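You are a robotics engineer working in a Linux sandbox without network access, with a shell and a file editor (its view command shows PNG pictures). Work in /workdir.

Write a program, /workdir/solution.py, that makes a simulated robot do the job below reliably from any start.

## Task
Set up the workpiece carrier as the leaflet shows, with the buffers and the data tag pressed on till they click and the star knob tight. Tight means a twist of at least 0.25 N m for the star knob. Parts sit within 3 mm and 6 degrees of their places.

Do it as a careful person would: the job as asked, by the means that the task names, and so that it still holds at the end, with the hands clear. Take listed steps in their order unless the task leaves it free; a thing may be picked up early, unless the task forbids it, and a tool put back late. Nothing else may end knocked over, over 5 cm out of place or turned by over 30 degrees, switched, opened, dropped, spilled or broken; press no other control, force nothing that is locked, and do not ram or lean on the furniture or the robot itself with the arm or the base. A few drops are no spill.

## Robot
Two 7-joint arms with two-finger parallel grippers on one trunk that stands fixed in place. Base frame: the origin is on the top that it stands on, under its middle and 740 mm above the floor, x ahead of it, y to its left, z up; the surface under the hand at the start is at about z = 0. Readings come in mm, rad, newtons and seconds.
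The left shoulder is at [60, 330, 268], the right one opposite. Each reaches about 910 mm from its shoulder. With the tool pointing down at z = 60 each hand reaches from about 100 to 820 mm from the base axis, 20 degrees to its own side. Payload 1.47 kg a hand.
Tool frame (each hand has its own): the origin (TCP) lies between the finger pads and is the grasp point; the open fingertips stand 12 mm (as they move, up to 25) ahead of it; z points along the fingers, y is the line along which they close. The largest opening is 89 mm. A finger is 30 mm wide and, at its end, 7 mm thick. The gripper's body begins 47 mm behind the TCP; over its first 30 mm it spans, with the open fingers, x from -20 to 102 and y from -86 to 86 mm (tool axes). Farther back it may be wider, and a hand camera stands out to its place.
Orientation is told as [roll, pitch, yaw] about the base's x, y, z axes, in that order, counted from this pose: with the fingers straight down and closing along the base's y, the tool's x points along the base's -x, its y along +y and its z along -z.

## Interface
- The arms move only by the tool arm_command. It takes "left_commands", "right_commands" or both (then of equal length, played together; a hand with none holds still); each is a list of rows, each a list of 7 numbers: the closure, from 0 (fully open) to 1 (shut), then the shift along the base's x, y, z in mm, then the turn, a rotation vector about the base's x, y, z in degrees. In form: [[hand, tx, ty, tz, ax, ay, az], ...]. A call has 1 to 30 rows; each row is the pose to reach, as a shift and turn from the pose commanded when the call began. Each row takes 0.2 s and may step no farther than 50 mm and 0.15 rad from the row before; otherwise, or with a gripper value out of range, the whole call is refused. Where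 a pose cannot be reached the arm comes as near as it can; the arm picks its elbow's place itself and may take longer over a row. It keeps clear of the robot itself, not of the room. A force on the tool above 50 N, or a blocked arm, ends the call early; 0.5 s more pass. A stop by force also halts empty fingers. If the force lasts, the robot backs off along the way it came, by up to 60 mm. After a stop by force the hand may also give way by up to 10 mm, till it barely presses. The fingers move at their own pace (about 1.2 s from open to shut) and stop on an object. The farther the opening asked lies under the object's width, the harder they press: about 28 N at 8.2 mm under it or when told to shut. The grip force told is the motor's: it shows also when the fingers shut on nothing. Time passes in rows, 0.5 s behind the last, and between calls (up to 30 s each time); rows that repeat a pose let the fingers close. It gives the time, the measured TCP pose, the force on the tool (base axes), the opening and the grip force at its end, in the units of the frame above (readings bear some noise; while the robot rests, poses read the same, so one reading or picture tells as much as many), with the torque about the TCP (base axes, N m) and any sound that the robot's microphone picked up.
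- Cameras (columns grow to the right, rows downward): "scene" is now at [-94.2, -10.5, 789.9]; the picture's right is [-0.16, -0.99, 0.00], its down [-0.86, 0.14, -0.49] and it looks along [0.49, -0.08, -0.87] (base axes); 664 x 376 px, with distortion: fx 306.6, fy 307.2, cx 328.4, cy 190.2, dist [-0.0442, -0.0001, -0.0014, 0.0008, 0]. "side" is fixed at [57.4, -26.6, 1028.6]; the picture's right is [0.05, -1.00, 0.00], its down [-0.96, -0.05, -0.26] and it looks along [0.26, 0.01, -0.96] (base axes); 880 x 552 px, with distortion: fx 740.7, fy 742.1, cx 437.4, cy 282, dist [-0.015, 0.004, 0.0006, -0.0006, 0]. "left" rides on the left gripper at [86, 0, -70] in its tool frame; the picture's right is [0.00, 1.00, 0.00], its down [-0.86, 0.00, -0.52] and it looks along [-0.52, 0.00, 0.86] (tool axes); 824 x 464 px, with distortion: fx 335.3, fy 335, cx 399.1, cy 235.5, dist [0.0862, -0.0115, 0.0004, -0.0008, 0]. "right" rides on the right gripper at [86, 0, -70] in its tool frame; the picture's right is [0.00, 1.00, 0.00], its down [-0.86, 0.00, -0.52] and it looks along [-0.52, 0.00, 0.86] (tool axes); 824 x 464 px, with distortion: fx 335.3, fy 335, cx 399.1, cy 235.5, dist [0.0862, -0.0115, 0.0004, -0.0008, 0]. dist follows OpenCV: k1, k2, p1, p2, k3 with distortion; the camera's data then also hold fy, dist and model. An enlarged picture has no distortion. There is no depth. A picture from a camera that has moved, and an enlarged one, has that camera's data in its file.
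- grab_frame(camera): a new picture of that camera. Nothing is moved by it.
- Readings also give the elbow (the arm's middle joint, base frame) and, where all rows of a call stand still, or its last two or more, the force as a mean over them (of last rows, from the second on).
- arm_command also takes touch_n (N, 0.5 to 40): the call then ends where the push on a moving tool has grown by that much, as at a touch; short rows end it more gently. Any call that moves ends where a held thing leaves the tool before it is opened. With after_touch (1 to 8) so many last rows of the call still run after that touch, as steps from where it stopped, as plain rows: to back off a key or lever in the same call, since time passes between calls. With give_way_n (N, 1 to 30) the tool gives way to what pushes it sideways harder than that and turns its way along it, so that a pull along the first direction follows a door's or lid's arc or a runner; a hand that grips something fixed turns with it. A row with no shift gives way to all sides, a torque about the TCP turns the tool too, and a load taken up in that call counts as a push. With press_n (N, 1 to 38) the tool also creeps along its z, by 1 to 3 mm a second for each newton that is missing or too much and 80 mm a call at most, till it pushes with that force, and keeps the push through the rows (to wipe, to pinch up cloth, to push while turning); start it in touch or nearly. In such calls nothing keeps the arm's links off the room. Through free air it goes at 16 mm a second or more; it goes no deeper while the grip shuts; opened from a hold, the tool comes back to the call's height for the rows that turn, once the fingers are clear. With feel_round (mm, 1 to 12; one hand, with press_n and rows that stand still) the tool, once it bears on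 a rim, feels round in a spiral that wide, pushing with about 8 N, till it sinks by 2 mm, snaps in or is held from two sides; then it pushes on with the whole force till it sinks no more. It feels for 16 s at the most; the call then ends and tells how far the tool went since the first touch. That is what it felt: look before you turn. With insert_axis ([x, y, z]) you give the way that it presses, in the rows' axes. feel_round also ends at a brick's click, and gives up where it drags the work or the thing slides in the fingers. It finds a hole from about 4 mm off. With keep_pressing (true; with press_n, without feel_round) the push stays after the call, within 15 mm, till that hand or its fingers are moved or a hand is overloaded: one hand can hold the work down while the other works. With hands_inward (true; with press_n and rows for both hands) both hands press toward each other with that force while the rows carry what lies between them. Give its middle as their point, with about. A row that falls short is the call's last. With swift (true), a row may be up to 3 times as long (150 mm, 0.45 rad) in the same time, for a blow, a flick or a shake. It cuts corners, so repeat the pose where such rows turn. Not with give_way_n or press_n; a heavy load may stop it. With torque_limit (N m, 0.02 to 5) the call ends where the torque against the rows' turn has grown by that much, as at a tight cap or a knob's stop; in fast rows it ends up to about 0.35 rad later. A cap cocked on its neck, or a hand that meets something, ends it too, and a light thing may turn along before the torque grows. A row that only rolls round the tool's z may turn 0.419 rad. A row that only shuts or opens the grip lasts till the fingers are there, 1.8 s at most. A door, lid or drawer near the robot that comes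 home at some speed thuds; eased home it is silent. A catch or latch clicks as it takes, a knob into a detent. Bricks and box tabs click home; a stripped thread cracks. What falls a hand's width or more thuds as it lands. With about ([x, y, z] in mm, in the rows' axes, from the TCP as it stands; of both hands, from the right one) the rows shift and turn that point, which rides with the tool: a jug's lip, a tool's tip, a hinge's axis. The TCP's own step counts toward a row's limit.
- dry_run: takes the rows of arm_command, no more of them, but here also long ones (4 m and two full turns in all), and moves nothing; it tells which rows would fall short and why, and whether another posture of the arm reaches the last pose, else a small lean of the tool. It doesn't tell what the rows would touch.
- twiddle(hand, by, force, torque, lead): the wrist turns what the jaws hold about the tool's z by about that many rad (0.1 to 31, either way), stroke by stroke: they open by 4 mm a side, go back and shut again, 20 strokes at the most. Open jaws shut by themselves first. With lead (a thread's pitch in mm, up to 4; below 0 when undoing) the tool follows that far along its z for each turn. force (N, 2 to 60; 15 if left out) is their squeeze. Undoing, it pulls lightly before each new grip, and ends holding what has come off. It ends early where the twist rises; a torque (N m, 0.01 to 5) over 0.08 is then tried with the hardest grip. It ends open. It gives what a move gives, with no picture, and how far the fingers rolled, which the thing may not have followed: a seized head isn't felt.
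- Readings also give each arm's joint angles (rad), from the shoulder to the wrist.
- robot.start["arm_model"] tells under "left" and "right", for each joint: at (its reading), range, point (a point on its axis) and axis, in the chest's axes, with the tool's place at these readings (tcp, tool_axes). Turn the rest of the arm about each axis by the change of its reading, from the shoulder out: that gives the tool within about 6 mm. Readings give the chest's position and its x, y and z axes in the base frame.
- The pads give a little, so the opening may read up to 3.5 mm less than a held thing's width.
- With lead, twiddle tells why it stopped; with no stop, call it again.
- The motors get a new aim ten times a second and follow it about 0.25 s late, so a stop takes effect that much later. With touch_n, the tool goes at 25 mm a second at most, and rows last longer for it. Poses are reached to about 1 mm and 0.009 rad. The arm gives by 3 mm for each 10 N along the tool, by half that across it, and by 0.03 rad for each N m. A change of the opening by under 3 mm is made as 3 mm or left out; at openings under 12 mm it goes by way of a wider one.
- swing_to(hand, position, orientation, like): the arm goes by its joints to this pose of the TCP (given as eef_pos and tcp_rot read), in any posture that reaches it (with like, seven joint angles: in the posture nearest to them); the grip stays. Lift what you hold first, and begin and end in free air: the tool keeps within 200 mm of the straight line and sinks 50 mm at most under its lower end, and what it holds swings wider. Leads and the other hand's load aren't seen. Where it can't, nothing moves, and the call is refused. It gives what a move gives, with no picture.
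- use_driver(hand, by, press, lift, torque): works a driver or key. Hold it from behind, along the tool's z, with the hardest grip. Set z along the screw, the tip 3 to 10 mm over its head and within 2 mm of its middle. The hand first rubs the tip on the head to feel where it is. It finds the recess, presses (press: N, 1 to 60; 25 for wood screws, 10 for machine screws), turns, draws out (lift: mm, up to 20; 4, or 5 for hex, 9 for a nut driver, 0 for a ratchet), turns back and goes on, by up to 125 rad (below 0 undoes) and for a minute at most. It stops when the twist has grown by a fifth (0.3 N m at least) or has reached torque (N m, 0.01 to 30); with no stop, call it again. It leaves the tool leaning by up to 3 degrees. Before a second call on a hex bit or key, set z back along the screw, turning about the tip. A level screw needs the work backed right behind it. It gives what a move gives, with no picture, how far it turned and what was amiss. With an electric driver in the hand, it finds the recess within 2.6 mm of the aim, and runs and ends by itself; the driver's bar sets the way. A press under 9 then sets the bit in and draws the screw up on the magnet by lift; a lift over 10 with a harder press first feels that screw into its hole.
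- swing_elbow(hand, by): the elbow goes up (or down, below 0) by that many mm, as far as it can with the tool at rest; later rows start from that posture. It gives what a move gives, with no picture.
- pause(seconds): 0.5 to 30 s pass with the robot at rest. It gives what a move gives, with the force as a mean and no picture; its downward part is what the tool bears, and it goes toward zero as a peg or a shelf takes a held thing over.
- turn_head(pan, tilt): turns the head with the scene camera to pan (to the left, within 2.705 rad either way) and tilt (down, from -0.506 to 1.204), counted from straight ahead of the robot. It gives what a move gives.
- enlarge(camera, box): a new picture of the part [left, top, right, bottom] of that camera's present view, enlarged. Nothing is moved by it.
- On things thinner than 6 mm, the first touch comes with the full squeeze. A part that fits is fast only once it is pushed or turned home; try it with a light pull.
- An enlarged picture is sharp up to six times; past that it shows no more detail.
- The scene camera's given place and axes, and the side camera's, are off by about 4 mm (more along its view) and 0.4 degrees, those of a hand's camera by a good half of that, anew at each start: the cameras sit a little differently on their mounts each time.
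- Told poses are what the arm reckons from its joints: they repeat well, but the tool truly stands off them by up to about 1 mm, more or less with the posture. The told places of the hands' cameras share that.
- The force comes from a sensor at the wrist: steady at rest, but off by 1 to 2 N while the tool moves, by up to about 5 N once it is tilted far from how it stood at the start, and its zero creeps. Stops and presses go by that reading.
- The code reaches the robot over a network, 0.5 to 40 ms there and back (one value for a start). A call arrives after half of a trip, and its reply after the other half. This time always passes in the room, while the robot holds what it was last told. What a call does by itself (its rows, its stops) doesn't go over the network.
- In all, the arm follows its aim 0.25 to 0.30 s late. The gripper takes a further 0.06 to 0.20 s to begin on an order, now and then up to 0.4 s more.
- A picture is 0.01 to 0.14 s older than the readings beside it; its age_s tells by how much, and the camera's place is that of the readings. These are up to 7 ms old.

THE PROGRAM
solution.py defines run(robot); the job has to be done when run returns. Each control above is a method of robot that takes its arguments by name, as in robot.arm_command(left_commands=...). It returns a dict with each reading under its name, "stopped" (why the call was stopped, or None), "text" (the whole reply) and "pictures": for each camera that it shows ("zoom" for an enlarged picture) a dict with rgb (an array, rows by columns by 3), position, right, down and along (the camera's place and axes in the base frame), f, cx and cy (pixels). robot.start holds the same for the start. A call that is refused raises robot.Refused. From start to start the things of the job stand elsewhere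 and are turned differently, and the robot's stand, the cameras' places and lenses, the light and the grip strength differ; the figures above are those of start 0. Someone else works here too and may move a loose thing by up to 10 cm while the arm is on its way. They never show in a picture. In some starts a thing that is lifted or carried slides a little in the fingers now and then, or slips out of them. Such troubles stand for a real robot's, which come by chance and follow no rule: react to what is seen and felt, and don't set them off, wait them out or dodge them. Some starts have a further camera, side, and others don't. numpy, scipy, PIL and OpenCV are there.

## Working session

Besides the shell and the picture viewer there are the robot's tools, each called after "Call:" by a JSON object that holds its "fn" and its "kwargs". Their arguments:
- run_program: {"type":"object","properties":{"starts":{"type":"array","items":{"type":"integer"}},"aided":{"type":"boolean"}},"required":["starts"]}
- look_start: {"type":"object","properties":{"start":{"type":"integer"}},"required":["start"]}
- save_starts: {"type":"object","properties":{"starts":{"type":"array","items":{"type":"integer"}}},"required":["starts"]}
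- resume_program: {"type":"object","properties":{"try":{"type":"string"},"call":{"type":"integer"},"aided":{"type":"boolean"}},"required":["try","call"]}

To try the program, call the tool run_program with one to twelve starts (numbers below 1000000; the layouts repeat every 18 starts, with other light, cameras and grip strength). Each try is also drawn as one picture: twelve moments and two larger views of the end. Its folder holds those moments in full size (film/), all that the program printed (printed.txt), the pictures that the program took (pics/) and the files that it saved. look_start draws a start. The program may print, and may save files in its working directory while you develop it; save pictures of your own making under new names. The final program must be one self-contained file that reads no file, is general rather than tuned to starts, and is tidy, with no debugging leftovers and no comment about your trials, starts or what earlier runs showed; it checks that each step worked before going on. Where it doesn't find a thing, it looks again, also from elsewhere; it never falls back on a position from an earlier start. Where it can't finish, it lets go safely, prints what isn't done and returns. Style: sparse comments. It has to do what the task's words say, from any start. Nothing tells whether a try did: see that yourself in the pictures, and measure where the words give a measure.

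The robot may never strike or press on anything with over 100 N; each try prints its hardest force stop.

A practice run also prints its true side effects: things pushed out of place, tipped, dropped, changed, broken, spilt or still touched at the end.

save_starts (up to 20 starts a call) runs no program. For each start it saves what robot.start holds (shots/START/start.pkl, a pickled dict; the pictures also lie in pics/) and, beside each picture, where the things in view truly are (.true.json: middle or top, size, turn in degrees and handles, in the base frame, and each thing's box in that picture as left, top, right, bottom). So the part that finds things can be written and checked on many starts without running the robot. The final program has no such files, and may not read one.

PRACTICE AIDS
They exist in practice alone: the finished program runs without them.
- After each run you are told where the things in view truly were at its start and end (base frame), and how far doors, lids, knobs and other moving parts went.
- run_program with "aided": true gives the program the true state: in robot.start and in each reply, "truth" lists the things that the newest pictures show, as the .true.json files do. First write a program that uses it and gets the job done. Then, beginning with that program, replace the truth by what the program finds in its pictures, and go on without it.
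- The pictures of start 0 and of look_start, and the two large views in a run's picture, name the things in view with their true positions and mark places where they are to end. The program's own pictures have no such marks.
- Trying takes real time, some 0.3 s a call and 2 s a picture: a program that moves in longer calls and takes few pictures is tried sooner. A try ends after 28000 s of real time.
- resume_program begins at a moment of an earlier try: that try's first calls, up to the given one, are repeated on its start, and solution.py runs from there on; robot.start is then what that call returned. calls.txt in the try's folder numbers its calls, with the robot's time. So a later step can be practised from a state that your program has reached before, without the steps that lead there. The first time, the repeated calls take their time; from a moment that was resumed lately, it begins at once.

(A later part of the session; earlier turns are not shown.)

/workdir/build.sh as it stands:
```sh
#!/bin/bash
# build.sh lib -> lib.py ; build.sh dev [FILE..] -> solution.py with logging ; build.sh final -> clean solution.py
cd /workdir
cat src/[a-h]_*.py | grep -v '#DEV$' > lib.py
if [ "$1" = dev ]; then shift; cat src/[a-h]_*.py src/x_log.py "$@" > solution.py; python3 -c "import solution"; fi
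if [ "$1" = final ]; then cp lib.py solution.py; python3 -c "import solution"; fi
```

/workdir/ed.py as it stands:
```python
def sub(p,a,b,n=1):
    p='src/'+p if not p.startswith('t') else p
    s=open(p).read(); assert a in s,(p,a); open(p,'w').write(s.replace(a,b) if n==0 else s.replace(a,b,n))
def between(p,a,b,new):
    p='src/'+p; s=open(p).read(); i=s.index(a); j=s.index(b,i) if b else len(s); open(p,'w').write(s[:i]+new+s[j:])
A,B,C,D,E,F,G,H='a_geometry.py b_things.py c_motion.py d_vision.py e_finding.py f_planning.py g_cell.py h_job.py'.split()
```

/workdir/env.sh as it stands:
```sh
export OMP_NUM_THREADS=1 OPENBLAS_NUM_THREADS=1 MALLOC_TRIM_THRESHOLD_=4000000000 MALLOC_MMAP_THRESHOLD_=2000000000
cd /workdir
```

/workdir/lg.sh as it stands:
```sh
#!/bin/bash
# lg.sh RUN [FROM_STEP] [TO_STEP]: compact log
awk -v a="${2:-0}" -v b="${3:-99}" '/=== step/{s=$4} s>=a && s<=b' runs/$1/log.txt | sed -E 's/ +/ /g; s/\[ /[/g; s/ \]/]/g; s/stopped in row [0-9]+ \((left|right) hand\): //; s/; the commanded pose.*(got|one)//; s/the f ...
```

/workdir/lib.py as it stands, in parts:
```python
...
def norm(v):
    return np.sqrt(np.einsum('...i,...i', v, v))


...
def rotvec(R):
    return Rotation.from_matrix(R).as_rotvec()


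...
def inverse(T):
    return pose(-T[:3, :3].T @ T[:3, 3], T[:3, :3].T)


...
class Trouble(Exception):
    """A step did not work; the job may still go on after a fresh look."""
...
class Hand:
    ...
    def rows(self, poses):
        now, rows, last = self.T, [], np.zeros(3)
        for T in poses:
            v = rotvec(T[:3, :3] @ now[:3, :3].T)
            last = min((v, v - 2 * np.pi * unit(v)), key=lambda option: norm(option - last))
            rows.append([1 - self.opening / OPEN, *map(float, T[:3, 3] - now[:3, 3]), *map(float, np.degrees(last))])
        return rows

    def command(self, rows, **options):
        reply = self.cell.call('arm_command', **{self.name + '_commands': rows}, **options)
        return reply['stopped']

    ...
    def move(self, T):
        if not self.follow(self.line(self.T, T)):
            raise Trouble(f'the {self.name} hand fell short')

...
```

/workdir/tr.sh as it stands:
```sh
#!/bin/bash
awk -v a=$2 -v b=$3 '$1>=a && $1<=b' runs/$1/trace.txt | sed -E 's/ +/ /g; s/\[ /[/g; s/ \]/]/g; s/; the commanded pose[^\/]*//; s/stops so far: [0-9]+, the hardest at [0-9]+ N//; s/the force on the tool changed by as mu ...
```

Call:
{"fn": "run_program", "kwargs": {"starts": [144,147,148,149,150,152,153,155,156,157,158,160]}}

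```text
start 144: the program ran to its end; ended at 802 s after 406 calls; force stops 0; side effects: none; picture: runs/033_start144/film.png
truly, at the start (base frame, mm): carrier plate middle [361.0, -41.0, 39.0], turned -159.0 degrees; brass bush middle [365.0, -225.0, 22.0], turned -90.0 degrees; thin locating pin middle [247.0, -249.0, 27.0], turned -136.0 degrees; brass bush middle [365.0, -345.0, 22.0], turned -90.0 degrees; thick locating pin middle [266.0, -128.0, 11.0], turned 1.0 degrees; nest plate middle [435.0, -285.0, 38.0], turned -90.0 degrees; thick washer middle [310.0, 220.0, 16.0], turned -90.0 degrees; corner buffer middle [369.0, 301.0, 22.0], turned -126.0 degrees; corner buffer middle [445.0, 110.0, 17.0], turned 106.0 degrees; corner buffer middle [295.0, 313.0, 22.0], turned 112.0 degrees; corner buffer middle [259.0, 112.0, 17.0], turned -34.0 degrees; star knob middle [461.0, 177.0, 26.0], turned -86.0 degrees; data tag middle [368.0, 130.0, 19.0], turned -127.0 degrees; buffer board middle [370.0, 220.0, 9.0], turned -90.0 degrees; leaflet middle [617.0, -94.0, 133.0], turned -89.0 degrees; pin board middle [370.0, -285.0, 15.0], turned -90.0 degrees
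truly, at the end (base frame, mm): carrier plate middle [362.0, -42.0, 39.0], turned -159.0 degrees; brass bush middle [328.0, -54.0, 17.0], turned -56.0 degrees; thin locating pin middle [395.0, -29.0, 37.0], turned 120.0 degrees; brass bush middle [395.0, -29.0, 18.0], turned -73.0 degrees; thick locating pin middle [328.0, -54.0, 37.0], turned 116.0 degrees; nest plate middle [361.0, -41.0, 49.0], turned -159.0 degrees; thick washer middle [362.0, -42.0, 61.0], turned -177.0 degrees; corner buffer middle [463.0, -72.0, 30.0], turned -131.0 degrees; corner buffer middle [418.0, 48.0, 30.0], turned 96.0 degrees; corner buffer middle [306.0, -131.0, 30.0], turned 30.0 degrees; corner buffer middle [261.0, -12.0, 30.0], turned -25.0 degrees; star knob middle [362.0, -42.0, 79.0], turned 177.0 degrees; data tag middle [342.0, 12.0, 27.0], turned -125.0 degrees; orange wiper middle [352.0, 507.0, 19.0], its own corners [[253.0, 486.0, 26.0], [265.0, 563.0, 1.0], [451.0, 606.0, 1.0], [323.0, 463.0, 10.0]], 28% lying open; pin board middle [370.0, -285.0, 15.0], turned -90.0 degrees; blue t-shirt middle [571.0, 526.0, 46.0], its own corners (two of the hem, then the upper outer ends) [[473.0, 569.0, 2.0], [505.0, 551.0, 1.0], [474.0, 486.0, 31.0], [475.0, 501.0, 4.0]], the middle of its top edge [630.0, 505.0, 79.0], 13% lying open

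start 147: the program ran to its end; ended at 1035 s after 491 calls; force stops 0; side effects: none; picture: runs/033_start147/film.png
truly, at the start (base frame, mm): carrier plate middle [259.0, 15.0, 39.0], turned -97.0 degrees; brass bush middle [107.0, -197.0, 12.0], turned -19.0 degrees; thin locating pin middle [265.0, -123.0, 27.0], turned 160.0 degrees; brass bush middle [269.0, -318.0, 22.0], turned -95.0 degrees; thick locating pin middle [153.0, -286.0, 11.0], turned -16.0 degrees; nest plate middle [343.0, -264.0, 38.0], turned -95.0 degrees; thick washer middle [233.0, 297.0, 16.0], turned -7.0 degrees; corner buffer middle [373.0, 349.0, 22.0], turned 16.0 degrees; corner buffer middle [393.0, 227.0, 22.0], turned 157.0 degrees; corner buffer middle [306.0, 308.0, 22.0], turned 84.0 degrees; corner buffer middle [296.0, 218.0, 22.0], turned 84.0 degrees; star knob middle [250.0, 361.0, 26.0], turned -16.0 degrees; data tag middle [307.0, 168.0, 19.0], turned -170.0 degrees; leaflet middle [535.0, 20.0, 133.0], turned -90.0 degrees; buffer board middle [301.0, 263.0, 9.0], turned -96.0 degrees; blue t-shirt middle [471.0, 576.0, 46.0], its own corners (two of the hem, then the upper outer ends) [[373.0, 619.0, 2.0], [405.0, 601.0, 1.0], [374.0, 536.0, 31.0], [375.0, 551.0, 4.0]], the middle of its top edge [530.0, 555.0, 79.0], 13% lying open
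truly, at the end (base frame, mm): carrier plate middle [259.0, 15.0, 39.0], turned -97.0 degrees; brass bush middle [255.0, -20.0, 17.0], turned -3.0 degrees; thin locating pin middle [263.0, 51.0, 37.0], turned 168.0 degrees; brass bush middle [263.0, 51.0, 18.0], turned -90.0 degrees; thick locating pin middle [254.0, -21.0, 37.0], turned -17.0 degrees; nest plate middle [259.0, 15.0, 49.0], turned -96.0 degrees; thick washer middle [259.0, 14.0, 61.0], turned 85.0 degrees; corner buffer middle [186.0, -61.0, 30.0], turned -69.0 degrees; corner buffer middle [332.0, 91.0, 30.0], turned 137.0 degrees; corner buffer middle [205.0, 106.0, 30.0], turned 33.0 degrees; corner buffer middle [313.0, -76.0, 30.0], turned 57.0 degrees; star knob middle [259.0, 15.0, 79.0], turned -134.0 degrees; data tag middle [202.0, 22.0, 27.0], turned 164.0 degrees; orange wiper middle [252.0, 557.0, 19.0], its own corners [[153.0, 536.0, 26.0], [165.0, 613.0, 1.0], [351.0, 656.0, 1.0], [223.0, 513.0, 10.0]], 28% lying open; blue t-shirt middle [471.0, 576.0, 46.0], its own corners (two of the hem, then the upper outer ends) [[373.0, 619.0, 2.0], [405.0, 601.0, 1.0], [374.0, 536.0, 31.0], [375.0, 551.0, 4.0]], the middle of its top edge [530.0, 555.0, 79.0], 13% lying open; pin board middle [308.0, -263.0, 15.0], turned -96.0 degrees
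the buffer is not between the fingers; looking again

start 148: the program ran to its end; ended at 1103 s after 558 calls; force stops 0; side effects: none; picture: runs/033_start148/film.png
truly, at the start (base frame, mm): carrier plate middle [276.0, 15.0, 39.0], turned -94.0 degrees; brass bush middle [253.0, -99.0, 18.0], turned 170.0 degrees; thin locating pin middle [483.0, -280.0, 11.0], turned -64.0 degrees; brass bush middle [238.0, -388.0, 12.0], turned 50.0 degrees; thick locating pin middle [143.0, -228.0, 11.0], turned 87.0 degrees; nest plate middle [385.0, -235.0, 38.0], turned -90.0 degrees; thick washer middle [355.0, 171.0, 14.0], turned 116.0 degrees; corner buffer middle [373.0, 363.0, 22.0], turned 95.0 degrees; corner buffer middle [445.0, 209.0, 16.0], turned 107.0 degrees; corner buffer middle [310.0, 281.0, 22.0], turned -99.0 degrees; corner buffer middle [409.0, 302.0, 22.0], turned -76.0 degrees; star knob middle [239.0, 206.0, 26.0], turned 104.0 degrees; data tag middle [260.0, 330.0, 19.0], turned 90.0 degrees; leaflet middle [571.0, -58.0, 133.0], turned -91.0 degrees; buffer board middle [320.0, 270.0, 9.0], turned -90.0 degrees; pin board middle [320.0, -235.0, 15.0], turned -90.0 degrees
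truly, at the end (base frame, mm): carrier plate middle [276.0, 15.0, 39.0], turned -94.0 degrees; brass bush middle [278.0, 51.0, 18.0], turned -168.0 degrees; thin locating pin middle [278.0, 51.0, 37.0], turned -161.0 degrees; brass bush middle [273.0, -20.0, 17.0], turned -171.0 degrees; thick locating pin middle [273.0, -21.0, 37.0], turned 134.0 degrees; nest plate middle [275.0, 15.0, 49.0], turned -94.0 degrees; thick washer middle [276.0, 14.0, 61.0], turned 81.0 degrees; corner buffer middle [345.0, 95.0, 30.0], turned 54.0 degrees; corner buffer middle [206.0, -64.0, 30.0], turned -42.0 degrees; corner buffer middle [334.0, -73.0, 30.0], turned -147.0 degrees; corner buffer middle [217.0, 103.0, 30.0], turned -121.0 degrees; star knob middle [276.0, 15.0, 79.0], turned 21.0 degrees; data tag middle [219.0, 19.0, 27.0], turned -81.0 degrees; orange wiper middle [302.0, 557.0, 19.0], its own corners [[203.0, 536.0, 26.0], [215.0, 613.0, 1.0], [401.0, 656.0, 1.0], [273.0, 512.0, 10.0]], 28% lying open; blue t-shirt middle [522.0, 576.0, 46.0], its own corners (two of the hem, then the upper outer ends) [[423.0, 619.0, 2.0], [455.0, 600.0, 1.0], [425.0, 536.0, 31.0], [425.0, 551.0, 4.0]], the middle of its top edge [580.0, 554.0, 79.0], 13% lying open; buffer board middle [320.0, 270.0, 9.0], turned -90.0 degrees

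start 149: the program ran to its end; ended at 869 s after 433 calls; force stops 0; side effects: none; picture: runs/033_start149/film.png
truly, at the start (base frame, mm): carrier plate middle [247.0, 69.0, 39.0], turned -89.0 degrees; brass bush middle [161.0, -103.0, 12.0], turned 85.0 degrees; thin locating pin middle [197.0, -185.0, 32.0], turned -86.0 degrees; brass bush middle [259.0, -271.0, 22.0], turned -86.0 degrees; thick locating pin middle [221.0, -64.0, 27.0], turned 125.0 degrees; nest plate middle [325.0, -206.0, 38.0], turned -86.0 degrees; thick washer middle [203.0, 332.0, 16.0], turned -95.0 degrees; corner buffer middle [356.0, 388.0, 22.0], turned -45.0 degrees; corner buffer middle [287.0, 253.0, 22.0], turned 53.0 degrees; corner buffer middle [267.0, 371.0, 22.0], turned 85.0 degrees; corner buffer middle [379.0, 239.0, 17.0], turned 3.0 degrees; star knob middle [218.0, 221.0, 14.0], turned -20.0 degrees; data tag middle [220.0, 417.0, 19.0], turned 58.0 degrees; blue t-shirt middle [472.0, 626.0, 46.0], its own corners (two of the hem, then the upper outer ends) [[373.0, 669.0, 2.0], [405.0, 650.0, 1.0], [375.0, 586.0, 31.0], [375.0, 601.0, 4.0]], the middle of its top edge [530.0, 604.0, 79.0], 13% lying open; leaflet middle [524.0, 143.0, 133.0], turned -91.0 degrees; orange wiper middle [252.0, 607.0, 19.0], its own corners [[153.0, 586.0, 26.0], [165.0, 663.0, 1.0], [351.0, 706.0, 1.0], [223.0, 562.0, 10.0]], 28% lying open
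truly, at the end (base frame, mm): carrier plate middle [246.0, 71.0, 39.0], turned -90.0 degrees; brass bush middle [246.0, 35.0, 17.0], turned 88.0 degrees; thin locating pin middle [246.0, 107.0, 37.0], turned -159.0 degrees; brass bush middle [245.0, 106.0, 18.0], turned -10.0 degrees; thick locating pin middle [246.0, 35.0, 37.0], turned 127.0 degrees; nest plate middle [246.0, 71.0, 49.0], turned -90.0 degrees; thick washer middle [245.0, 71.0, 61.0], turned -59.0 degrees; corner buffer middle [309.0, 155.0, 30.0], turned -88.0 degrees; corner buffer middle [181.0, 154.0, 30.0], turned -4.0 degrees; corner buffer middle [310.0, -13.0, 30.0], turned -87.0 degrees; corner buffer middle [182.0, -14.0, 30.0], turned -105.0 degrees; star knob middle [246.0, 71.0, 79.0], turned -78.0 degrees; data tag middle [189.0, 70.0, 27.0], turned 37.0 degrees; orange wiper middle [252.0, 607.0, 19.0], its own corners [[153.0, 586.0, 26.0], [165.0, 663.0, 1.0], [351.0, 706.0, 1.0], [223.0, 562.0, 10.0]], 28% lying open; buffer board middle [263.0, 326.0, 9.0], turned -95.0 degrees; blue t-shirt middle [472.0, 626.0, 46.0], its own corners (two of the hem, then the upper outer ends) [[373.0, 669.0, 2.0], [405.0, 650.0, 1.0], [375.0, 586.0, 31.0], [375.0, 601.0, 4.0]], the middle of its top edge [530.0, 604.0, 79.0], 13% lying open
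right hand stopped in row 21 (right hand): the held thing left the tool; the commanded pose is now the measured one; looking again

start 150: the program ran to its end; ended at 870 s after 434 calls; force stops 0; side effects: none; picture: runs/033_start150/film.png
truly, at the start (base frame, mm): carrier plate middle [334.0, -46.0, 39.0], turned 15.0 degrees; brass bush middle [482.0, -317.0, 12.0], turned 86.0 degrees; thin locating pin middle [161.0, -179.0, 11.0], turned 80.0 degrees; brass bush middle [311.0, -352.0, 22.0], turned -92.0 degrees; thick locating pin middle [255.0, -320.0, 32.0], turned -92.0 degrees; nest plate middle [383.0, -294.0, 38.0], turned -92.0 degrees; thick washer middle [251.0, 220.0, 16.0], turned -94.0 degrees; corner buffer middle [401.0, 203.0, 22.0], turned 30.0 degrees; corner buffer middle [388.0, 121.0, 22.0], turned 49.0 degrees; corner buffer middle [355.0, 304.0, 22.0], turned 120.0 degrees; corner buffer middle [312.0, 204.0, 22.0], turned 90.0 degrees; star knob middle [247.0, 160.0, 26.0], turned 86.0 degrees; data tag middle [256.0, 279.0, 19.0], turned 86.0 degrees; leaflet middle [570.0, -52.0, 133.0], turned -92.0 degrees; buffer board middle [311.0, 215.0, 9.0], turned -94.0 degrees; blue t-shirt middle [522.0, 526.0, 46.0], its own corners (two of the hem, then the upper outer ends) [[423.0, 569.0, 2.0], [455.0, 550.0, 1.0], [425.0, 486.0, 31.0], [425.0, 501.0, 4.0]], the middle of its top edge [580.0, 504.0, 79.0], 13% lying open
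truly, at the end (base frame, mm): carrier plate middle [334.0, -46.0, 39.0], turned 15.0 degrees; brass bush middle [369.0, -37.0, 17.0], turned 132.0 degrees; thin locating pin middle [300.0, -55.0, 37.0], turned 70.0 degrees; brass bush middle [300.0, -55.0, 18.0], turned -29.0 degrees; thick locating pin middle [369.0, -37.0, 37.0], turned -168.0 degrees; nest plate middle [334.0, -46.0, 49.0], turned 15.0 degrees; thick washer middle [335.0, -46.0, 61.0], turned -147.0 degrees; corner buffer middle [270.0, -130.0, 30.0], turned -24.0 degrees; corner buffer middle [399.0, 38.0, 30.0], turned 27.0 degrees; corner buffer middle [432.0, -86.0, 30.0], turned 30.0 degrees; corner buffer middle [236.0, -6.0, 30.0], turned 63.0 degrees; star knob middle [334.0, -46.0, 79.0], turned 6.0 degrees; data tag middle [349.0, -101.0, 27.0], turned 160.0 degrees; orange wiper middle [302.0, 507.0, 19.0], its own corners [[203.0, 486.0, 26.0], [215.0, 563.0, 1.0], [401.0, 606.0, 1.0], [273.0, 462.0, 10.0]], 28% lying open; pin board middle [318.0, -292.0, 15.0], turned -92.0 degrees; blue t-shirt middle [522.0, 526.0, 46.0], its own corners (two of the hem, then the upper outer ends) [[423.0, 569.0, 2.0], [455.0, 550.0, 1.0], [425.0, 486.0, 31.0], [425.0, 501.0, 4.0]], the middle of its top edge [580.0, 504.0, 79.0], 13% lying open

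start 152: the program ran to its end; ended at 1286 s after 734 calls; force stops 1, the hardest at 73 N; side effects: none; picture: runs/033_start152/film.png
truly, at the start (base frame, mm): carrier plate middle [353.0, 17.0, 39.0], turned 127.0 degrees; brass bush middle [260.0, -293.0, 12.0], turned -173.0 degrees; thin locating pin middle [325.0, -205.0, 32.0], turned -91.0 degrees; brass bush middle [284.0, -399.0, 12.0], turned 111.0 degrees; thick locating pin middle [207.0, -191.0, 11.0], turned -91.0 degrees; nest plate middle [451.0, -237.0, 38.0], turned -91.0 degrees; thick washer middle [448.0, 369.0, 14.0], turned -112.0 degrees; corner buffer middle [398.0, 286.0, 22.0], turned 170.0 degrees; corner buffer middle [447.0, 183.0, 22.0], turned 12.0 degrees; corner buffer middle [494.0, 259.0, 17.0], turned 100.0 degrees; corner buffer middle [372.0, 198.0, 22.0], turned -94.0 degrees; star knob middle [189.0, 178.0, 14.0], turned 79.0 degrees; data tag middle [341.0, 355.0, 19.0], turned 2.0 degrees; leaflet middle [624.0, -19.0, 133.0], turned -89.0 degrees; pin board middle [386.0, -236.0, 15.0], turned -91.0 degrees; buffer board middle [370.0, 270.0, 9.0], turned -90.0 degrees
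truly, at the end (base frame, mm): carrier plate middle [284.0, 33.0, 39.0], turned 125.0 degrees; brass bush middle [305.0, 4.0, 18.0], turned -36.0 degrees; thin locating pin middle [305.0, 4.0, 37.0], turned -60.0 degrees; brass bush middle [264.0, 63.0, 17.0], turned 173.0 degrees; thick locating pin middle [264.0, 63.0, 37.0], turned 74.0 degrees; nest plate middle [284.0, 34.0, 49.0], turned 125.0 degrees; thick washer middle [284.0, 34.0, 61.0], turned -88.0 degrees; corner buffer middle [385.0, 2.0, 30.0], turned 129.0 degrees; corner buffer middle [280.0, -72.0, 30.0], turned -13.0 degrees; corner buffer middle [288.0, 139.0, 30.0], turned 126.0 degrees; corner buffer middle [183.0, 65.0, 30.0], turned -93.0 degrees; star knob middle [284.0, 33.0, 79.0], turned 7.0 degrees; data tag middle [330.0, 66.0, 27.0], turned -39.0 degrees; orange wiper middle [352.0, 557.0, 19.0], its own corners [[253.0, 536.0, 26.0], [265.0, 613.0, 1.0], [451.0, 656.0, 1.0], [323.0, 513.0, 10.0]], 28% lying open; buffer board middle [370.0, 270.0, 9.0], turned -90.0 degrees; pin board middle [386.0, -236.0, 15.0], turned -91.0 degrees
left hand stopped in row 1 (left hand): the force on the tool passed its limit at 73 N (the readings are from after the stop); the commanded pose is now the measured one; looking again
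left hand stopped in row 17 (left hand): the held thing left the tool; the commanded pose is now the measured one; looking again

start 153: the program ran to its end; ended at 822 s after 412 calls; force stops 0; side effects: none; picture: runs/033_start153/film.png
truly, at the start (base frame, mm): carrier plate middle [262.0, -34.0, 39.0], turned 64.0 degrees; brass bush middle [326.0, -234.0, 22.0], turned -81.0 degrees; thin locating pin middle [165.0, -299.0, 11.0], turned 99.0 degrees; brass bush middle [345.0, -353.0, 22.0], turned -81.0 degrees; thick locating pin middle [366.0, -449.0, 11.0], turned 10.0 degrees; nest plate middle [405.0, -282.0, 38.0], turned -81.0 degrees; thick washer middle [262.0, 254.0, 16.0], turned -91.0 degrees; corner buffer middle [388.0, 296.0, 22.0], turned 89.0 degrees; corner buffer middle [417.0, 225.0, 22.0], turned -67.0 degrees; corner buffer middle [332.0, 160.0, 22.0], turned -81.0 degrees; corner buffer middle [350.0, 233.0, 22.0], turned 29.0 degrees; star knob middle [266.0, 170.0, 26.0], turned 70.0 degrees; data tag middle [263.0, 314.0, 19.0], turned 89.0 degrees; leaflet middle [585.0, -30.0, 133.0], turned -90.0 degrees; buffer board middle [322.0, 253.0, 9.0], turned -91.0 degrees; blue t-shirt middle [522.0, 526.0, 46.0], its own corners (two of the hem, then the upper outer ends) [[423.0, 569.0, 2.0], [455.0, 550.0, 1.0], [425.0, 486.0, 31.0], [425.0, 501.0, 4.0]], the middle of its top edge [580.0, 504.0, 79.0], 13% lying open
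truly, at the end (base frame, mm): carrier plate middle [262.0, -34.0, 39.0], turned 64.0 degrees; brass bush middle [277.0, -1.0, 17.0], turned -46.0 degrees; thin locating pin middle [247.0, -66.0, 37.0], turned -179.0 degrees; brass bush middle [247.0, -67.0, 18.0], turned -29.0 degrees; thick locating pin middle [277.0, -1.0, 37.0], turned 112.0 degrees; nest plate middle [262.0, -33.0, 49.0], turned 64.0 degrees; thick washer middle [262.0, -33.0, 61.0], turned -120.0 degrees; corner buffer middle [356.0, 14.0, 30.0], turned 52.0 degrees; corner buffer middle [283.0, -138.0, 30.0], turned -107.0 degrees; corner buffer middle [241.0, 69.0, 30.0], turned -112.0 degrees; corner buffer middle [168.0, -82.0, 30.0], turned -20.0 degrees; star knob middle [262.0, -34.0, 79.0], turned -116.0 degrees; data tag middle [313.0, -59.0, 27.0], turned 134.0 degrees; orange wiper middle [302.0, 507.0, 19.0], its own corners [[203.0, 486.0, 26.0], [215.0, 563.0, 1.0], [401.0, 606.0, 1.0], [273.0, 462.0, 10.0]], 28% lying open; blue t-shirt middle [522.0, 526.0, 46.0], its own corners (two of the hem, then the upper outer ends) [[423.0, 569.0, 2.0], [455.0, 550.0, 1.0], [425.0, 486.0, 31.0], [425.0, 501.0, 4.0]], the middle of its top edge [580.0, 504.0, 79.0], 13% lying open; pin board middle [341.0, -293.0, 15.0], turned -81.0 degrees

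start 155: the program ran to its end; ended at 1042 s after 524 calls; force stops 0; side effects: none; picture: runs/033_start155/film.png
truly, at the start (base frame, mm): carrier plate middle [223.0, -38.0, 39.0], turned 156.0 degrees; brass bush middle [329.0, -227.0, 22.0], turned -93.0 degrees; thin locating pin middle [197.0, -313.0, 27.0], turned 150.0 degrees; brass bush middle [254.0, -405.0, 12.0], turned 44.0 degrees; thick locating pin middle [173.0, -193.0, 11.0], turned -92.0 degrees; nest plate middle [396.0, -290.0, 38.0], turned -93.0 degrees; thick washer middle [396.0, 319.0, 14.0], turned 151.0 degrees; corner buffer middle [413.0, 240.0, 22.0], turned -178.0 degrees; corner buffer middle [243.0, 131.0, 22.0], turned -34.0 degrees; corner buffer middle [334.0, 322.0, 20.0], turned 42.0 degrees; corner buffer middle [304.0, 205.0, 22.0], turned -104.0 degrees; star knob middle [311.0, 40.0, 14.0], turned -98.0 degrees; data tag middle [259.0, 331.0, 15.0], turned -180.0 degrees; leaflet middle [568.0, -55.0, 133.0], turned -92.0 degrees; buffer board middle [320.0, 220.0, 9.0], turned -90.0 degrees; blue t-shirt middle [522.0, 526.0, 46.0], its own corners (two of the hem, then the upper outer ends) [[423.0, 569.0, 2.0], [455.0, 550.0, 1.0], [425.0, 486.0, 31.0], [425.0, 501.0, 4.0]], the middle of its top edge [580.0, 504.0, 79.0], 13% lying open
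truly, at the end (base frame, mm): carrier plate middle [223.0, -38.0, 39.0], turned 149.0 degrees; brass bush middle [254.0, -56.0, 18.0], turned -26.0 degrees; thin locating pin middle [254.0, -56.0, 37.0], turned -63.0 degrees; brass bush middle [192.0, -19.0, 17.0], turned -45.0 degrees; thick locating pin middle [192.0, -19.0, 37.0], turned -73.0 degrees; nest plate middle [223.0, -37.0, 49.0], turned 150.0 degrees; thick washer middle [223.0, -38.0, 61.0], turned 34.0 degrees; corner buffer middle [328.0, -25.0, 30.0], turned 146.0 degrees; corner buffer middle [263.0, -136.0, 30.0], turned -26.0 degrees; corner buffer middle [183.0, 60.0, 30.0], turned 131.0 degrees; corner buffer middle [118.0, -50.0, 30.0], turned -153.0 degrees; star knob middle [223.0, -38.0, 79.0], turned 32.0 degrees; data tag middle [252.0, 11.0, 27.0], turned -146.0 degrees; orange wiper middle [302.0, 507.0, 19.0], its own corners [[203.0, 486.0, 26.0], [215.0, 563.0, 1.0], [401.0, 606.0, 1.0], [273.0, 462.0, 10.0]], 28% lying open; blue t-shirt middle [522.0, 526.0, 46.0], its own corners (two of the hem, then the upper outer ends) [[423.0, 569.0, 2.0], [455.0, 550.0, 1.0], [425.0, 486.0, 31.0], [425.0, 501.0, 4.0]], the middle of its top edge [580.0, 504.0, 79.0], 13% lying open; pin board middle [331.0, -288.0, 15.0], turned -93.0 degrees
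the carrier has moved; looking again

start 156: the program ran to its end; ended at 893 s after 635 calls; force stops 0; side effects: none; picture: runs/033_start156/film.png
truly, at the start (base frame, mm): carrier plate middle [289.0, 23.0, 39.0], turned -91.0 degrees; brass bush middle [278.0, -178.0, 22.0], turned -89.0 degrees; thin locating pin middle [222.0, -209.0, 32.0], turned -89.0 degrees; brass bush middle [280.0, -298.0, 22.0], turned -89.0 degrees; thick locating pin middle [197.0, -104.0, 11.0], turned 176.0 degrees; nest plate middle [349.0, -237.0, 38.0], turned -89.0 degrees; thick washer middle [224.0, 155.0, 4.0], turned -87.0 degrees; corner buffer middle [367.0, 357.0, 22.0], turned 125.0 degrees; corner buffer middle [347.0, 176.0, 22.0], turned 125.0 degrees; corner buffer middle [358.0, 290.0, 22.0], turned 63.0 degrees; corner buffer middle [270.0, 225.0, 22.0], turned 90.0 degrees; star knob middle [172.0, 219.0, 26.0], turned 167.0 degrees; data tag middle [266.0, 283.0, 19.0], turned -155.0 degrees; leaflet middle [520.0, 65.0, 133.0], turned -90.0 degrees; buffer board middle [270.0, 270.0, 9.0], turned -90.0 degrees; pin board middle [284.0, -238.0, 15.0], turned -89.0 degrees
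truly, at the end (base frame, mm): carrier plate middle [290.0, 23.0, 39.0], turned -92.0 degrees; brass bush middle [291.0, 59.0, 18.0], turned -42.0 degrees; thin locating pin middle [291.0, 58.0, 37.0], turned -153.0 degrees; brass bush middle [289.0, -13.0, 17.0], turned 6.0 degrees; thick locating pin middle [289.0, -14.0, 37.0], turned -102.0 degrees; nest plate middle [290.0, 22.0, 49.0], turned -91.0 degrees; thick washer middle [290.0, 23.0, 61.0], turned -99.0 degrees; corner buffer middle [228.0, 108.0, 30.0], turned 59.0 degrees; corner buffer middle [356.0, 105.0, 30.0], turned 118.0 degrees; corner buffer middle [223.0, -60.0, 30.0], turned -63.0 degrees; corner buffer middle [351.0, -63.0, 30.0], turned 72.0 degrees; star knob middle [290.0, 23.0, 79.0], turned 110.0 degrees; data tag middle [233.0, 24.0, 27.0], turned -98.0 degrees; orange wiper middle [252.0, 557.0, 19.0], its own corners [[153.0, 536.0, 26.0], [165.0, 613.0, 1.0], [351.0, 656.0, 1.0], [223.0, 513.0, 10.0]], 28% lying open; blue t-shirt middle [471.0, 576.0, 46.0], its own corners (two of the hem, then the upper outer ends) [[373.0, 619.0, 2.0], [405.0, 601.0, 1.0], [374.0, 536.0, 31.0], [375.0, 551.0, 4.0]], the middle of its top edge [530.0, 555.0, 79.0], 13% lying open; buffer board middle [270.0, 270.0, 9.0], turned -90.0 degrees

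start 157: the program ran to its end; ended at 1093 s after 541 calls; force stops 0; side effects: none; picture: runs/033_start157/film.png
truly, at the start (base frame, mm): carrier plate middle [249.0, -33.0, 39.0], turned 83.0 degrees; brass bush middle [340.0, -231.0, 22.0], turned -85.0 degrees; thin locating pin middle [285.0, -169.0, 11.0], turned -158.0 degrees; brass bush middle [350.0, -351.0, 22.0], turned -85.0 degrees; thick locating pin middle [177.0, -342.0, 11.0], turned -94.0 degrees; nest plate middle [415.0, -285.0, 38.0], turned -85.0 degrees; thick washer middle [229.0, 141.0, 16.0], turned 27.0 degrees; corner buffer middle [449.0, 277.0, 19.0], turned 35.0 degrees; corner buffer middle [426.0, 139.0, 22.0], turned -75.0 degrees; corner buffer middle [366.0, 228.0, 22.0], turned 35.0 degrees; corner buffer middle [337.0, 130.0, 22.0], turned -123.0 degrees; star knob middle [271.0, 285.0, 26.0], turned -12.0 degrees; data tag middle [325.0, 298.0, 19.0], turned -82.0 degrees; leaflet middle [585.0, -30.0, 133.0], turned -90.0 degrees; buffer board middle [332.0, 204.0, 9.0], turned -89.0 degrees; pin board middle [350.0, -291.0, 15.0], turned -85.0 degrees
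truly, at the end (base frame, mm): carrier plate middle [246.0, -35.0, 39.0], turned 82.0 degrees; brass bush middle [241.0, -70.0, 18.0], turned -50.0 degrees; thin locating pin middle [241.0, -70.0, 37.0], turned 127.0 degrees; brass bush middle [252.0, 1.0, 17.0], turned -16.0 degrees; thick locating pin middle [252.0, 1.0, 37.0], turned 76.0 degrees; nest plate middle [247.0, -34.0, 49.0], turned 82.0 degrees; thick washer middle [246.0, -35.0, 61.0], turned 5.0 degrees; corner buffer middle [321.0, 39.0, 30.0], turned 47.0 degrees; corner buffer middle [171.0, -109.0, 30.0], turned -135.0 degrees; corner buffer middle [298.0, -127.0, 30.0], turned -7.0 degrees; corner buffer middle [195.0, 57.0, 30.0], turned -143.0 degrees; star knob middle [246.0, -35.0, 79.0], turned -156.0 degrees; data tag middle [303.0, -43.0, 27.0], turned -67.0 degrees; orange wiper middle [302.0, 507.0, 19.0], its own corners [[203.0, 486.0, 26.0], [215.0, 563.0, 1.0], [401.0, 606.0, 1.0], [273.0, 463.0, 10.0]], 28% lying open; blue t-shirt middle [521.0, 526.0, 46.0], its own corners (two of the hem, then the upper outer ends) [[423.0, 569.0, 2.0], [455.0, 551.0, 1.0], [424.0, 486.0, 31.0], [425.0, 501.0, 4.0]], the middle of its top edge [580.0, 505.0, 79.0], 13% lying open; pin board middle [350.0, -291.0, 15.0], turned -85.0 degrees
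left hand stopped in row 12 (left hand): the held thing left the tool; the commanded pose is now the measured one; looking again

start 158: the program ran to its end; ended at 1135 s after 546 calls; force stops 0; side effects: none; picture: runs/033_start158/film.png
truly, at the start (base frame, mm): carrier plate middle [234.0, 65.0, 39.0], turned -88.0 degrees; brass bush middle [98.0, -133.0, 12.0], turned -27.0 degrees; thin locating pin middle [213.0, -70.0, 27.0], turned 124.0 degrees; brass bush middle [441.0, -158.0, 12.0], turned 84.0 degrees; thick locating pin middle [200.0, -366.0, 11.0], turned 172.0 degrees; nest plate middle [330.0, -208.0, 38.0], turned -97.0 degrees; thick washer middle [295.0, 227.0, 10.0], turned -123.0 degrees; corner buffer middle [355.0, 425.0, 22.0], turned -32.0 degrees; corner buffer middle [348.0, 296.0, 22.0], turned 111.0 degrees; corner buffer middle [374.0, 361.0, 17.0], turned 167.0 degrees; corner buffer middle [214.0, 368.0, 22.0], turned 64.0 degrees; star knob middle [186.0, 228.0, 17.0], turned 61.0 degrees; data tag middle [288.0, 344.0, 19.0], turned 174.0 degrees; leaflet middle [517.0, 104.0, 133.0], turned -90.0 degrees; buffer board middle [253.0, 336.0, 9.0], turned -90.0 degrees; blue t-shirt middle [471.0, 626.0, 46.0], its own corners (two of the hem, then the upper outer ends) [[372.0, 669.0, 2.0], [405.0, 651.0, 1.0], [374.0, 586.0, 31.0], [375.0, 601.0, 4.0]], the middle of its top edge [530.0, 605.0, 79.0], 13% lying open
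truly, at the end (base frame, mm): carrier plate middle [233.0, 65.0, 39.0], turned -88.0 degrees; brass bush middle [235.0, 29.0, 17.0], turned 87.0 degrees; thin locating pin middle [233.0, 101.0, 37.0], turned 143.0 degrees; brass bush middle [233.0, 101.0, 18.0], turned -144.0 degrees; thick locating pin middle [235.0, 29.0, 37.0], turned 100.0 degrees; nest plate middle [234.0, 65.0, 49.0], turned -88.0 degrees; thick washer middle [233.0, 65.0, 61.0], turned -117.0 degrees; corner buffer middle [167.0, 147.0, 30.0], turned -27.0 degrees; corner buffer middle [295.0, 151.0, 30.0], turned 88.0 degrees; corner buffer middle [172.0, -21.0, 30.0], turned 38.0 degrees; corner buffer middle [300.0, -17.0, 30.0], turned -94.0 degrees; star knob middle [233.0, 65.0, 79.0], turned -8.0 degrees; data tag middle [177.0, 63.0, 27.0], turned 51.0 degrees; orange wiper middle [252.0, 607.0, 19.0], its own corners [[153.0, 586.0, 26.0], [165.0, 663.0, 1.0], [351.0, 706.0, 1.0], [223.0, 563.0, 10.0]], 28% lying open; buffer board middle [253.0, 336.0, 9.0], turned -90.0 degrees; blue t-shirt middle [471.0, 626.0, 46.0], its own corners (two of the hem, then the upper outer ends) [[372.0, 669.0, 2.0], [405.0, 651.0, 1.0], [374.0, 586.0, 31.0], [375.0, 601.0, 4.0]], the middle of its top edge [530.0, 605.0, 79.0], 13% lying open
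the buffer has moved; looking again

start 160: the program ran to its end; ended at 915 s after 446 calls; force stops 0; side effects: none; picture: runs/033_start160/film.png
truly, at the start (base frame, mm): carrier plate middle [222.0, 14.0, 39.0], turned -101.0 degrees; brass bush middle [434.0, -149.0, 12.0], turned -75.0 degrees; thin locating pin middle [283.0, -399.0, 11.0], turned -6.0 degrees; brass bush middle [394.0, -294.0, 12.0], turned -158.0 degrees; thick locating pin middle [149.0, -205.0, 27.0], turned -159.0 degrees; nest plate middle [335.0, -235.0, 38.0], turned -90.0 degrees; thick washer middle [210.0, 270.0, 16.0], turned -90.0 degrees; corner buffer middle [339.0, 165.0, 18.0], turned -76.0 degrees; corner buffer middle [335.0, 225.0, 22.0], turned 90.0 degrees; corner buffer middle [278.0, 165.0, 18.0], turned 72.0 degrees; corner buffer middle [270.0, 225.0, 22.0], turned 90.0 degrees; star knob middle [200.0, 184.0, 26.0], turned -174.0 degrees; data tag middle [239.0, 335.0, 19.0], turned -97.0 degrees; leaflet middle [518.0, 126.0, 133.0], turned -89.0 degrees; buffer board middle [270.0, 270.0, 9.0], turned -90.0 degrees; blue t-shirt middle [472.0, 576.0, 46.0], its own corners (two of the hem, then the upper outer ends) [[373.0, 619.0, 2.0], [405.0, 600.0, 1.0], [375.0, 536.0, 31.0], [375.0, 551.0, 4.0]], the middle of its top edge [530.0, 554.0, 79.0], 13% lying open
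truly, at the end (base frame, mm): carrier plate middle [222.0, 14.0, 39.0], turned -101.0 degrees; brass bush middle [215.0, -21.0, 17.0], turned -61.0 degrees; thin locating pin middle [228.0, 50.0, 37.0], turned -2.0 degrees; brass bush middle [229.0, 50.0, 18.0], turned -62.0 degrees; thick locating pin middle [215.0, -21.0, 37.0], turned 87.0 degrees; nest plate middle [222.0, 14.0, 49.0], turned -101.0 degrees; thick washer middle [223.0, 14.0, 61.0], turned -55.0 degrees; corner buffer middle [176.0, 109.0, 30.0], turned 157.0 degrees; corner buffer middle [301.0, 84.0, 30.0], turned 64.0 degrees; corner buffer middle [143.0, -56.0, 30.0], turned -92.0 degrees; corner buffer middle [269.0, -81.0, 30.0], turned 56.0 degrees; star knob middle [222.0, 14.0, 79.0], turned 119.0 degrees; data tag middle [166.0, 25.0, 27.0], turned 130.0 degrees; orange wiper middle [252.0, 557.0, 19.0], its own corners [[153.0, 536.0, 26.0], [165.0, 613.0, 1.0], [351.0, 656.0, 1.0], [223.0, 512.0, 10.0]], 28% lying open; blue t-shirt middle [472.0, 576.0, 46.0], its own corners (two of the hem, then the upper outer ends) [[373.0, 619.0, 2.0], [405.0, 600.0, 1.0], [375.0, 536.0, 31.0], [375.0, 551.0, 4.0]], the middle of its top edge [530.0, 554.0, 79.0], 13% lying open; buffer board middle [270.0, 270.0, 9.0], turned -90.0 degrees
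```

```bash
cd /workdir; W=220 ./lg.sh 033_start152 | grep -B10 -A3 "TROUBLE" | head -60; echo; W=220 ./lg.sh 033_start155 | grep -B10 -A3 "TROUBLE"
```

```text
 2.4 === step 0 buffer
 75.5 things nest 452,-237,38 t0 s77; carrier 353,16,10 t0 s54; board B 387,-236,12 t0 s67; board A 371,270,5 t0 s46; leaflet 527,-22,132 t0 s0; knob 189,178,14 t178 s143; tag 341,355,19 t7 s129; bush 284,-399,11 t177 s9
 110.5 inspect buffer [372.94 198.19 22.36] [9, 10] [('buffer', 0, 177), ('buffer', 0, 177), ('buffer', 180, 151), ('buffer', 180, 151)] [372.69 198.59 22.65]
 110.5 plan left 1.41 b 0 w 38 10 final [-0. 0. -1.] [252. 45. 48.] [0. -0. -1.]
 115.4 pregrasp 11 0.91 291 [-0.31 0.05 -0.13]
 119.8 down [0.03 0.38 0.58] False [372.53 198.48 22.41] 0
 121.5 shut 35.9 38 [0.4 0.1 0.6]
 127.7 TROUBLE left hand the force on the tool passed its limit at 73 N (the readings are from after the stop)
 134.7 set down [-0.2 -0.4 -1.] True [0.2 -0.1 0.6]
 172.1 things leaflet 527,-22,132 t0 s0; nest 453,-238,36 t0 s90; carrier 283,30,9 t0 s87; board B 386,-236,11 t0 s88; board A 370,270,5 t0 s58; knob 189,177,15 t179 s149; tag 341,356,18 t5 s130; bush 284,-400,10 t179 s8
 206.1 inspect buffer [373.59 198.92 21.4] [16, 17] [('buffer', 0, 178), ('buffer', 0, 177), ('buffer', 180, 152), ('buffer', 180, 152)] [373.14 198.58 22.45]
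--
 761.9 lower 6 [0.03 -0.55 0.68] True
 764.0 carrier 86 0.78 284 [-0.23 0.12 -0.49] -0.05
 764.0 seat washer 0.69 [0.07 0.02 0.82] 0.1
 764.0 === step 11 knob
 770.9 inspect knob [189.64 177.91 15.06] [87, 88] [('knob', 180, 136), ('knob', 180, 136), ('knob', 180, 136), ('knob', 167, 28)] [189.59 178.36 14.7]
 787.6 elbow left [-114. 327. 510.] [-47. 423. 530.] [-85. 374. 524.]
 787.6 plan left 19.5 b 150 w 18.4 10 [-0.5 -0.04 -0.87] [226. 436. 34.] [-0.38 0.66 -0.64]
 816.9 pregrasp 89 0.86 276 [-0.7 0.07 0.26]
 821.2 down [-0.02 -0.27 0.17] False [189.58 178.4 14.67] 180
 822.6 shut 18.5 18.4 [0.1 -1.1 1.3]
 828.4 TROUBLE left hand the held thing left the tool
 848.3 elbow left [-110. 396. 503.] [-64. 257. 528.] [-90. 311. 524.]
 852.5 elbow right [-140. -322. 488.] [-74. -441. 510.] [-110. -393. 504.]
 866.2 elbow right [-105. -353. 515.] [-65. -258. 528.] [-90. -307. 524.]

 801.2 carrier 89 0.74 204 [0.26 0.53 0.41] -0.06
 805.5 lower 6 [-0.13 0.91 11.45] True
 807.4 lower 15 [1.07 1.21 10.85] True
 809.2 in hand 0.8 [0.8 0.77 0.78 0.77 0.77 0.77 0.27] [-0.84 -0.38 0.41] 0.2
 809.2 carrier 90 0.74 206 [0.12 0.15 0.35] 0.03
 814.0 lower 6 [0.24 -0.15 6.4] True
 882.2 twiddle [223.6 -37.8 104.1] None
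 948.8 twiddle [222.7 -37.8 101.5] None
 975.8 twiddle [222.4 -37.4 101.] the twist at the wrist rose to the torque asked for
 978.6 carrier 91 0.22 184 [-0.29 0.98 -0.69] -0.72
 978.6 TROUBLE the carrier has moved
 980.3 elbow right [-52. -323. 544.] [34. -376. 561.] [-11. -350. 556.]
 984.7 elbow right [-110. -455. 478.] [-64. -257. 528.] [-90. -312. 524.]
1016.1 things leaflet 474,-47,132 t0 s0; carrier 222,-36,9 t0 s65; board B 331,-285,12 t0 s92; board A 320,220,5 t0 s63; knob 223,-36,79 t0 s22
```

```bash
cd /workdir && W=260 ./tr.sh 033_start152 105 140; ls runs/033_start152 | head -30; cat runs/033_start152/calls.txt | awk '$2>=105 && $2<=140' | head -30
```

```text
 108.3 l 7 {} [385.9 297.9 180.8] F [0.7 0.2 -0.1] gap 88.9 q [0. -0.4 0.1 2.6 0. 1. 0.1] 
 110.5 l 6 {} [411.7 159. 179.5] F [0.6 0. -0.1] gap 88.9 q [0.2 -0.2 0.2 2.4 0. 0.9 -0.4] 
 115.4 l 3 {} [372.4 198.6 95.2] F [0.2 -0.1 0.2] gap 48.4 q [0.3 -0.2 0.1 2.7 0.1 0.7 -0.7] 
 116.4 l 1 {} [372.5 198.4 96.4] F [0.3 -0.1 -0.1] gap 48.4 q [0.3 -0.2 0.1 2.7 0. 0.7 -0.7] 
 119.8 l 14 {'touch_n': 7} [372.5 198.1 40.2] F [0.6 0.2 0.1] gap 48.4 q [0.3 -0. 0.1 2.7 0. 0.5 -0.7] 
 121.5 l 1 {} [372.4 198.1 40.3] F [0.4 0.1 0.6] gap 35.9 q [0.3 -0. 0.1 2.7 0. 0.5 -0.7] 
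 123.4 l 7 {'touch_n': 15} [372.6 198.4 69.9] F [0.1 -0.2 -0.2] gap 35.6 q [0.3 -0.1 0.1 2.7 0. 0.6 -0.7] 
 126.8 l 14 {} [254.8 40.1 100.4] F [-8.5 11.7 38.6] gap 35.6 q [0.6 -0.2 0.4 2.7 0.1 0.6 -0.5] 
 127.7 l 1 {} [254.9 39.8 100.7] F [0.1 -0.2 0.4] gap 35.6 q [0.6 -0.2 0.4 2.7 0.1 0.6 -0.5]  / stopped in row 1 (left hand): the force on the tool passed its limit at 73 N (the readings are from after the stop)
 130.9 l 13 {} [372.7 198.9 69.4] F [0.2 -0.1 -0.4] gap 35.6 q [0.3 -0.1 0.1 2.7 0. 0.6 -0.7] 
 132.5 l 5 {'touch_n': 5} [372.7 198.6 47.8] F [0.4 -0.3 -0.1] gap 35.6 q [0.3 -0. 0.1 2.7 0. 0.5 -0.7] 
 134.7 l 8 {'touch_n': 3} [372.6 198.5 41.3] F [0.2 -0.1 0.6] gap 35.6 q [0.3 -0. 0.1 2.7 0. 0.5 -0.7]  / stopped in row 8 (left hand): TOUCH
 135.8 l 1 {} [372.6 198.5 41.2] F [0.3 -0.1 0.1] gap 46.8 q [0.3 -0. 0.1 2.7 0. 0.5 -0.7] 
 137.0 l 3 {} [372.9 198.5 96.9] F [0.3 0. 0.3] gap 46.8 q [0.3 -0.2 0.1 2.7 0.1 0.7 -0.7] 
 138.2 l 1 {} [372.9 198.5 96.6] F [0.4 -0.4 0.2] gap 56.7 q [0.3 -0.2 0.1 2.7 0.1 0.7 -0.7] 
 139.3 l 3 {} [374. 198.9 151.7] F [0.5 -0.4 -0.2] gap 56.7 q [0.3 -0.3 0.1 2.6 0.1 0.9 -0.7] 
calls.txt
film
film.png
log.txt
o009_inspect_buffer.jpg
o010_inspect_buffer.jpg
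o011_pregrasp_buffer.jpg
o016_inspect_buffer.jpg
o017_inspect_buffer.jpg
o018_pregrasp_buffer.jpg
o019_aim_buffer.jpg
o020_seat_buffer.jpg
o022_seat_buffer.jpg
o023_inspect_buffer.jpg
o024_inspect_buffer.jpg
o025_pregrasp_buffer.jpg
o026_aim_buffer.jpg
o027_seat_buffer.jpg
o029_seat_buffer.jpg
o030_inspect_buffer.jpg
o031_inspect_buffer.jpg
o032_pregrasp_buffer.jpg
o033_aim_buffer.jpg
o034_seat_buffer.jpg
o036_seat_buffer.jpg
o037_inspect_buffer.jpg
o038_inspect_buffer.jpg
o039_pregrasp_buffer.jpg
o040_aim_buffer.jpg
o041_seat_buffer.jpg
37 105.5 s dry_run
38 108.3 s arm_command
39 108.3 s enlarge
40 108.6 s dry_run
41 110.5 s arm_command
42 110.5 s enlarge
43 113.5 s dry_run
44 115.4 s arm_command
45 115.5 s dry_run
46 115.5 s enlarge
47 116.4 s arm_command
48 119.8 s arm_command
49 121.5 s arm_command
50 123.4 s arm_command
51 123.5 s dry_run
52 126.8 s arm_command
53 126.9 s dry_run
54 127.7 s arm_command
55 127.8 s dry_run
56 130.9 s arm_command
57 132.5 s arm_command
58 134.7 s arm_command
59 135.8 s arm_command
60 137.0 s arm_command
61 138.2 s arm_command
62 139.3 s arm_command
63 139.4 s dry_run
```

View /workdir/runs/033_start152/film.png

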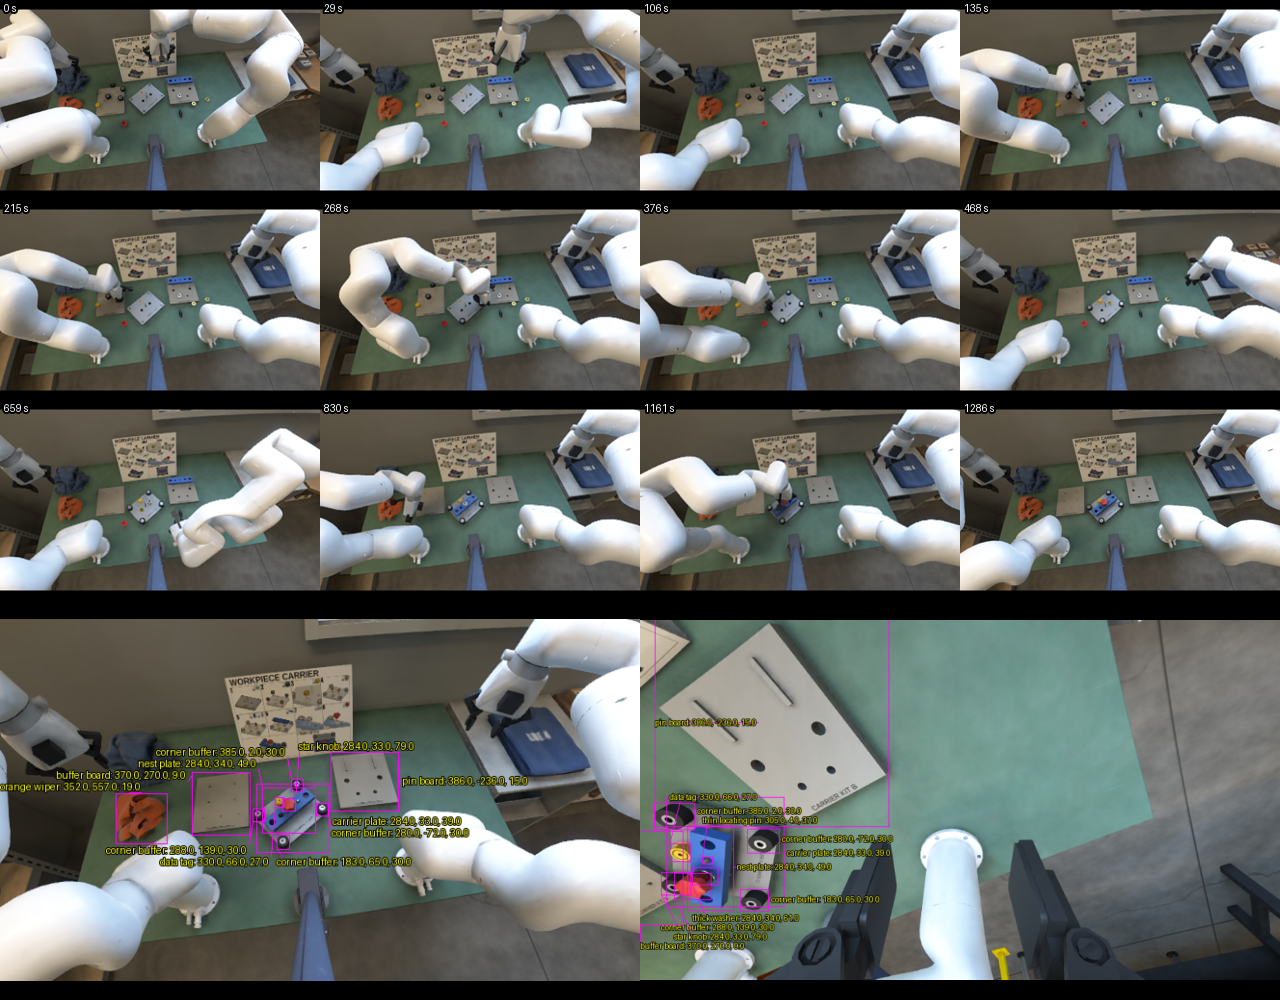

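```bash
cd /workdir && . ./env.sh && python3 - <<'E'
from ed import *
between(C,'    def follow(self, poses):','    def move(self, T):','''    def stretches(self, poses):
        """Splits a path into calls, and tells of each whether the tool comes down among the things in it."""
        low, result = 135 if self.held else 110, []
        for before, T in zip([self.T, *poses], poses):
            sinking = T[2, 3] < min(low, before[2, 3] - 3)
            if not result or result[-1][0] != sinking or len(result[-1][1]) == 21:
                result.append((sinking, []))
            result[-1][1].append(T)
        return result

    def follow(self, poses):
        """Tells whether the tool has arrived."""
        for sinking, stretch in self.stretches(poses):
            stopped = self.command(self.rows(stretch), **({'touch_n': 15} if sinking else {}))
            if stopped:
                raise Trouble(stopped.split(';')[0])
            left = inverse(self.T) @ stretch[-1]
            if norm(left[:3, 3]) > 4 or norm(rotvec(left[:3, :3])) > 0.04:
                return False
        return True

''')
E
cat > v/x_short.py <<'E'

STEPS_ALL = STEPS
STEPS = STEPS[:2]
E
./build.sh dev v/x_short.py
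```

```text
(no output)
```

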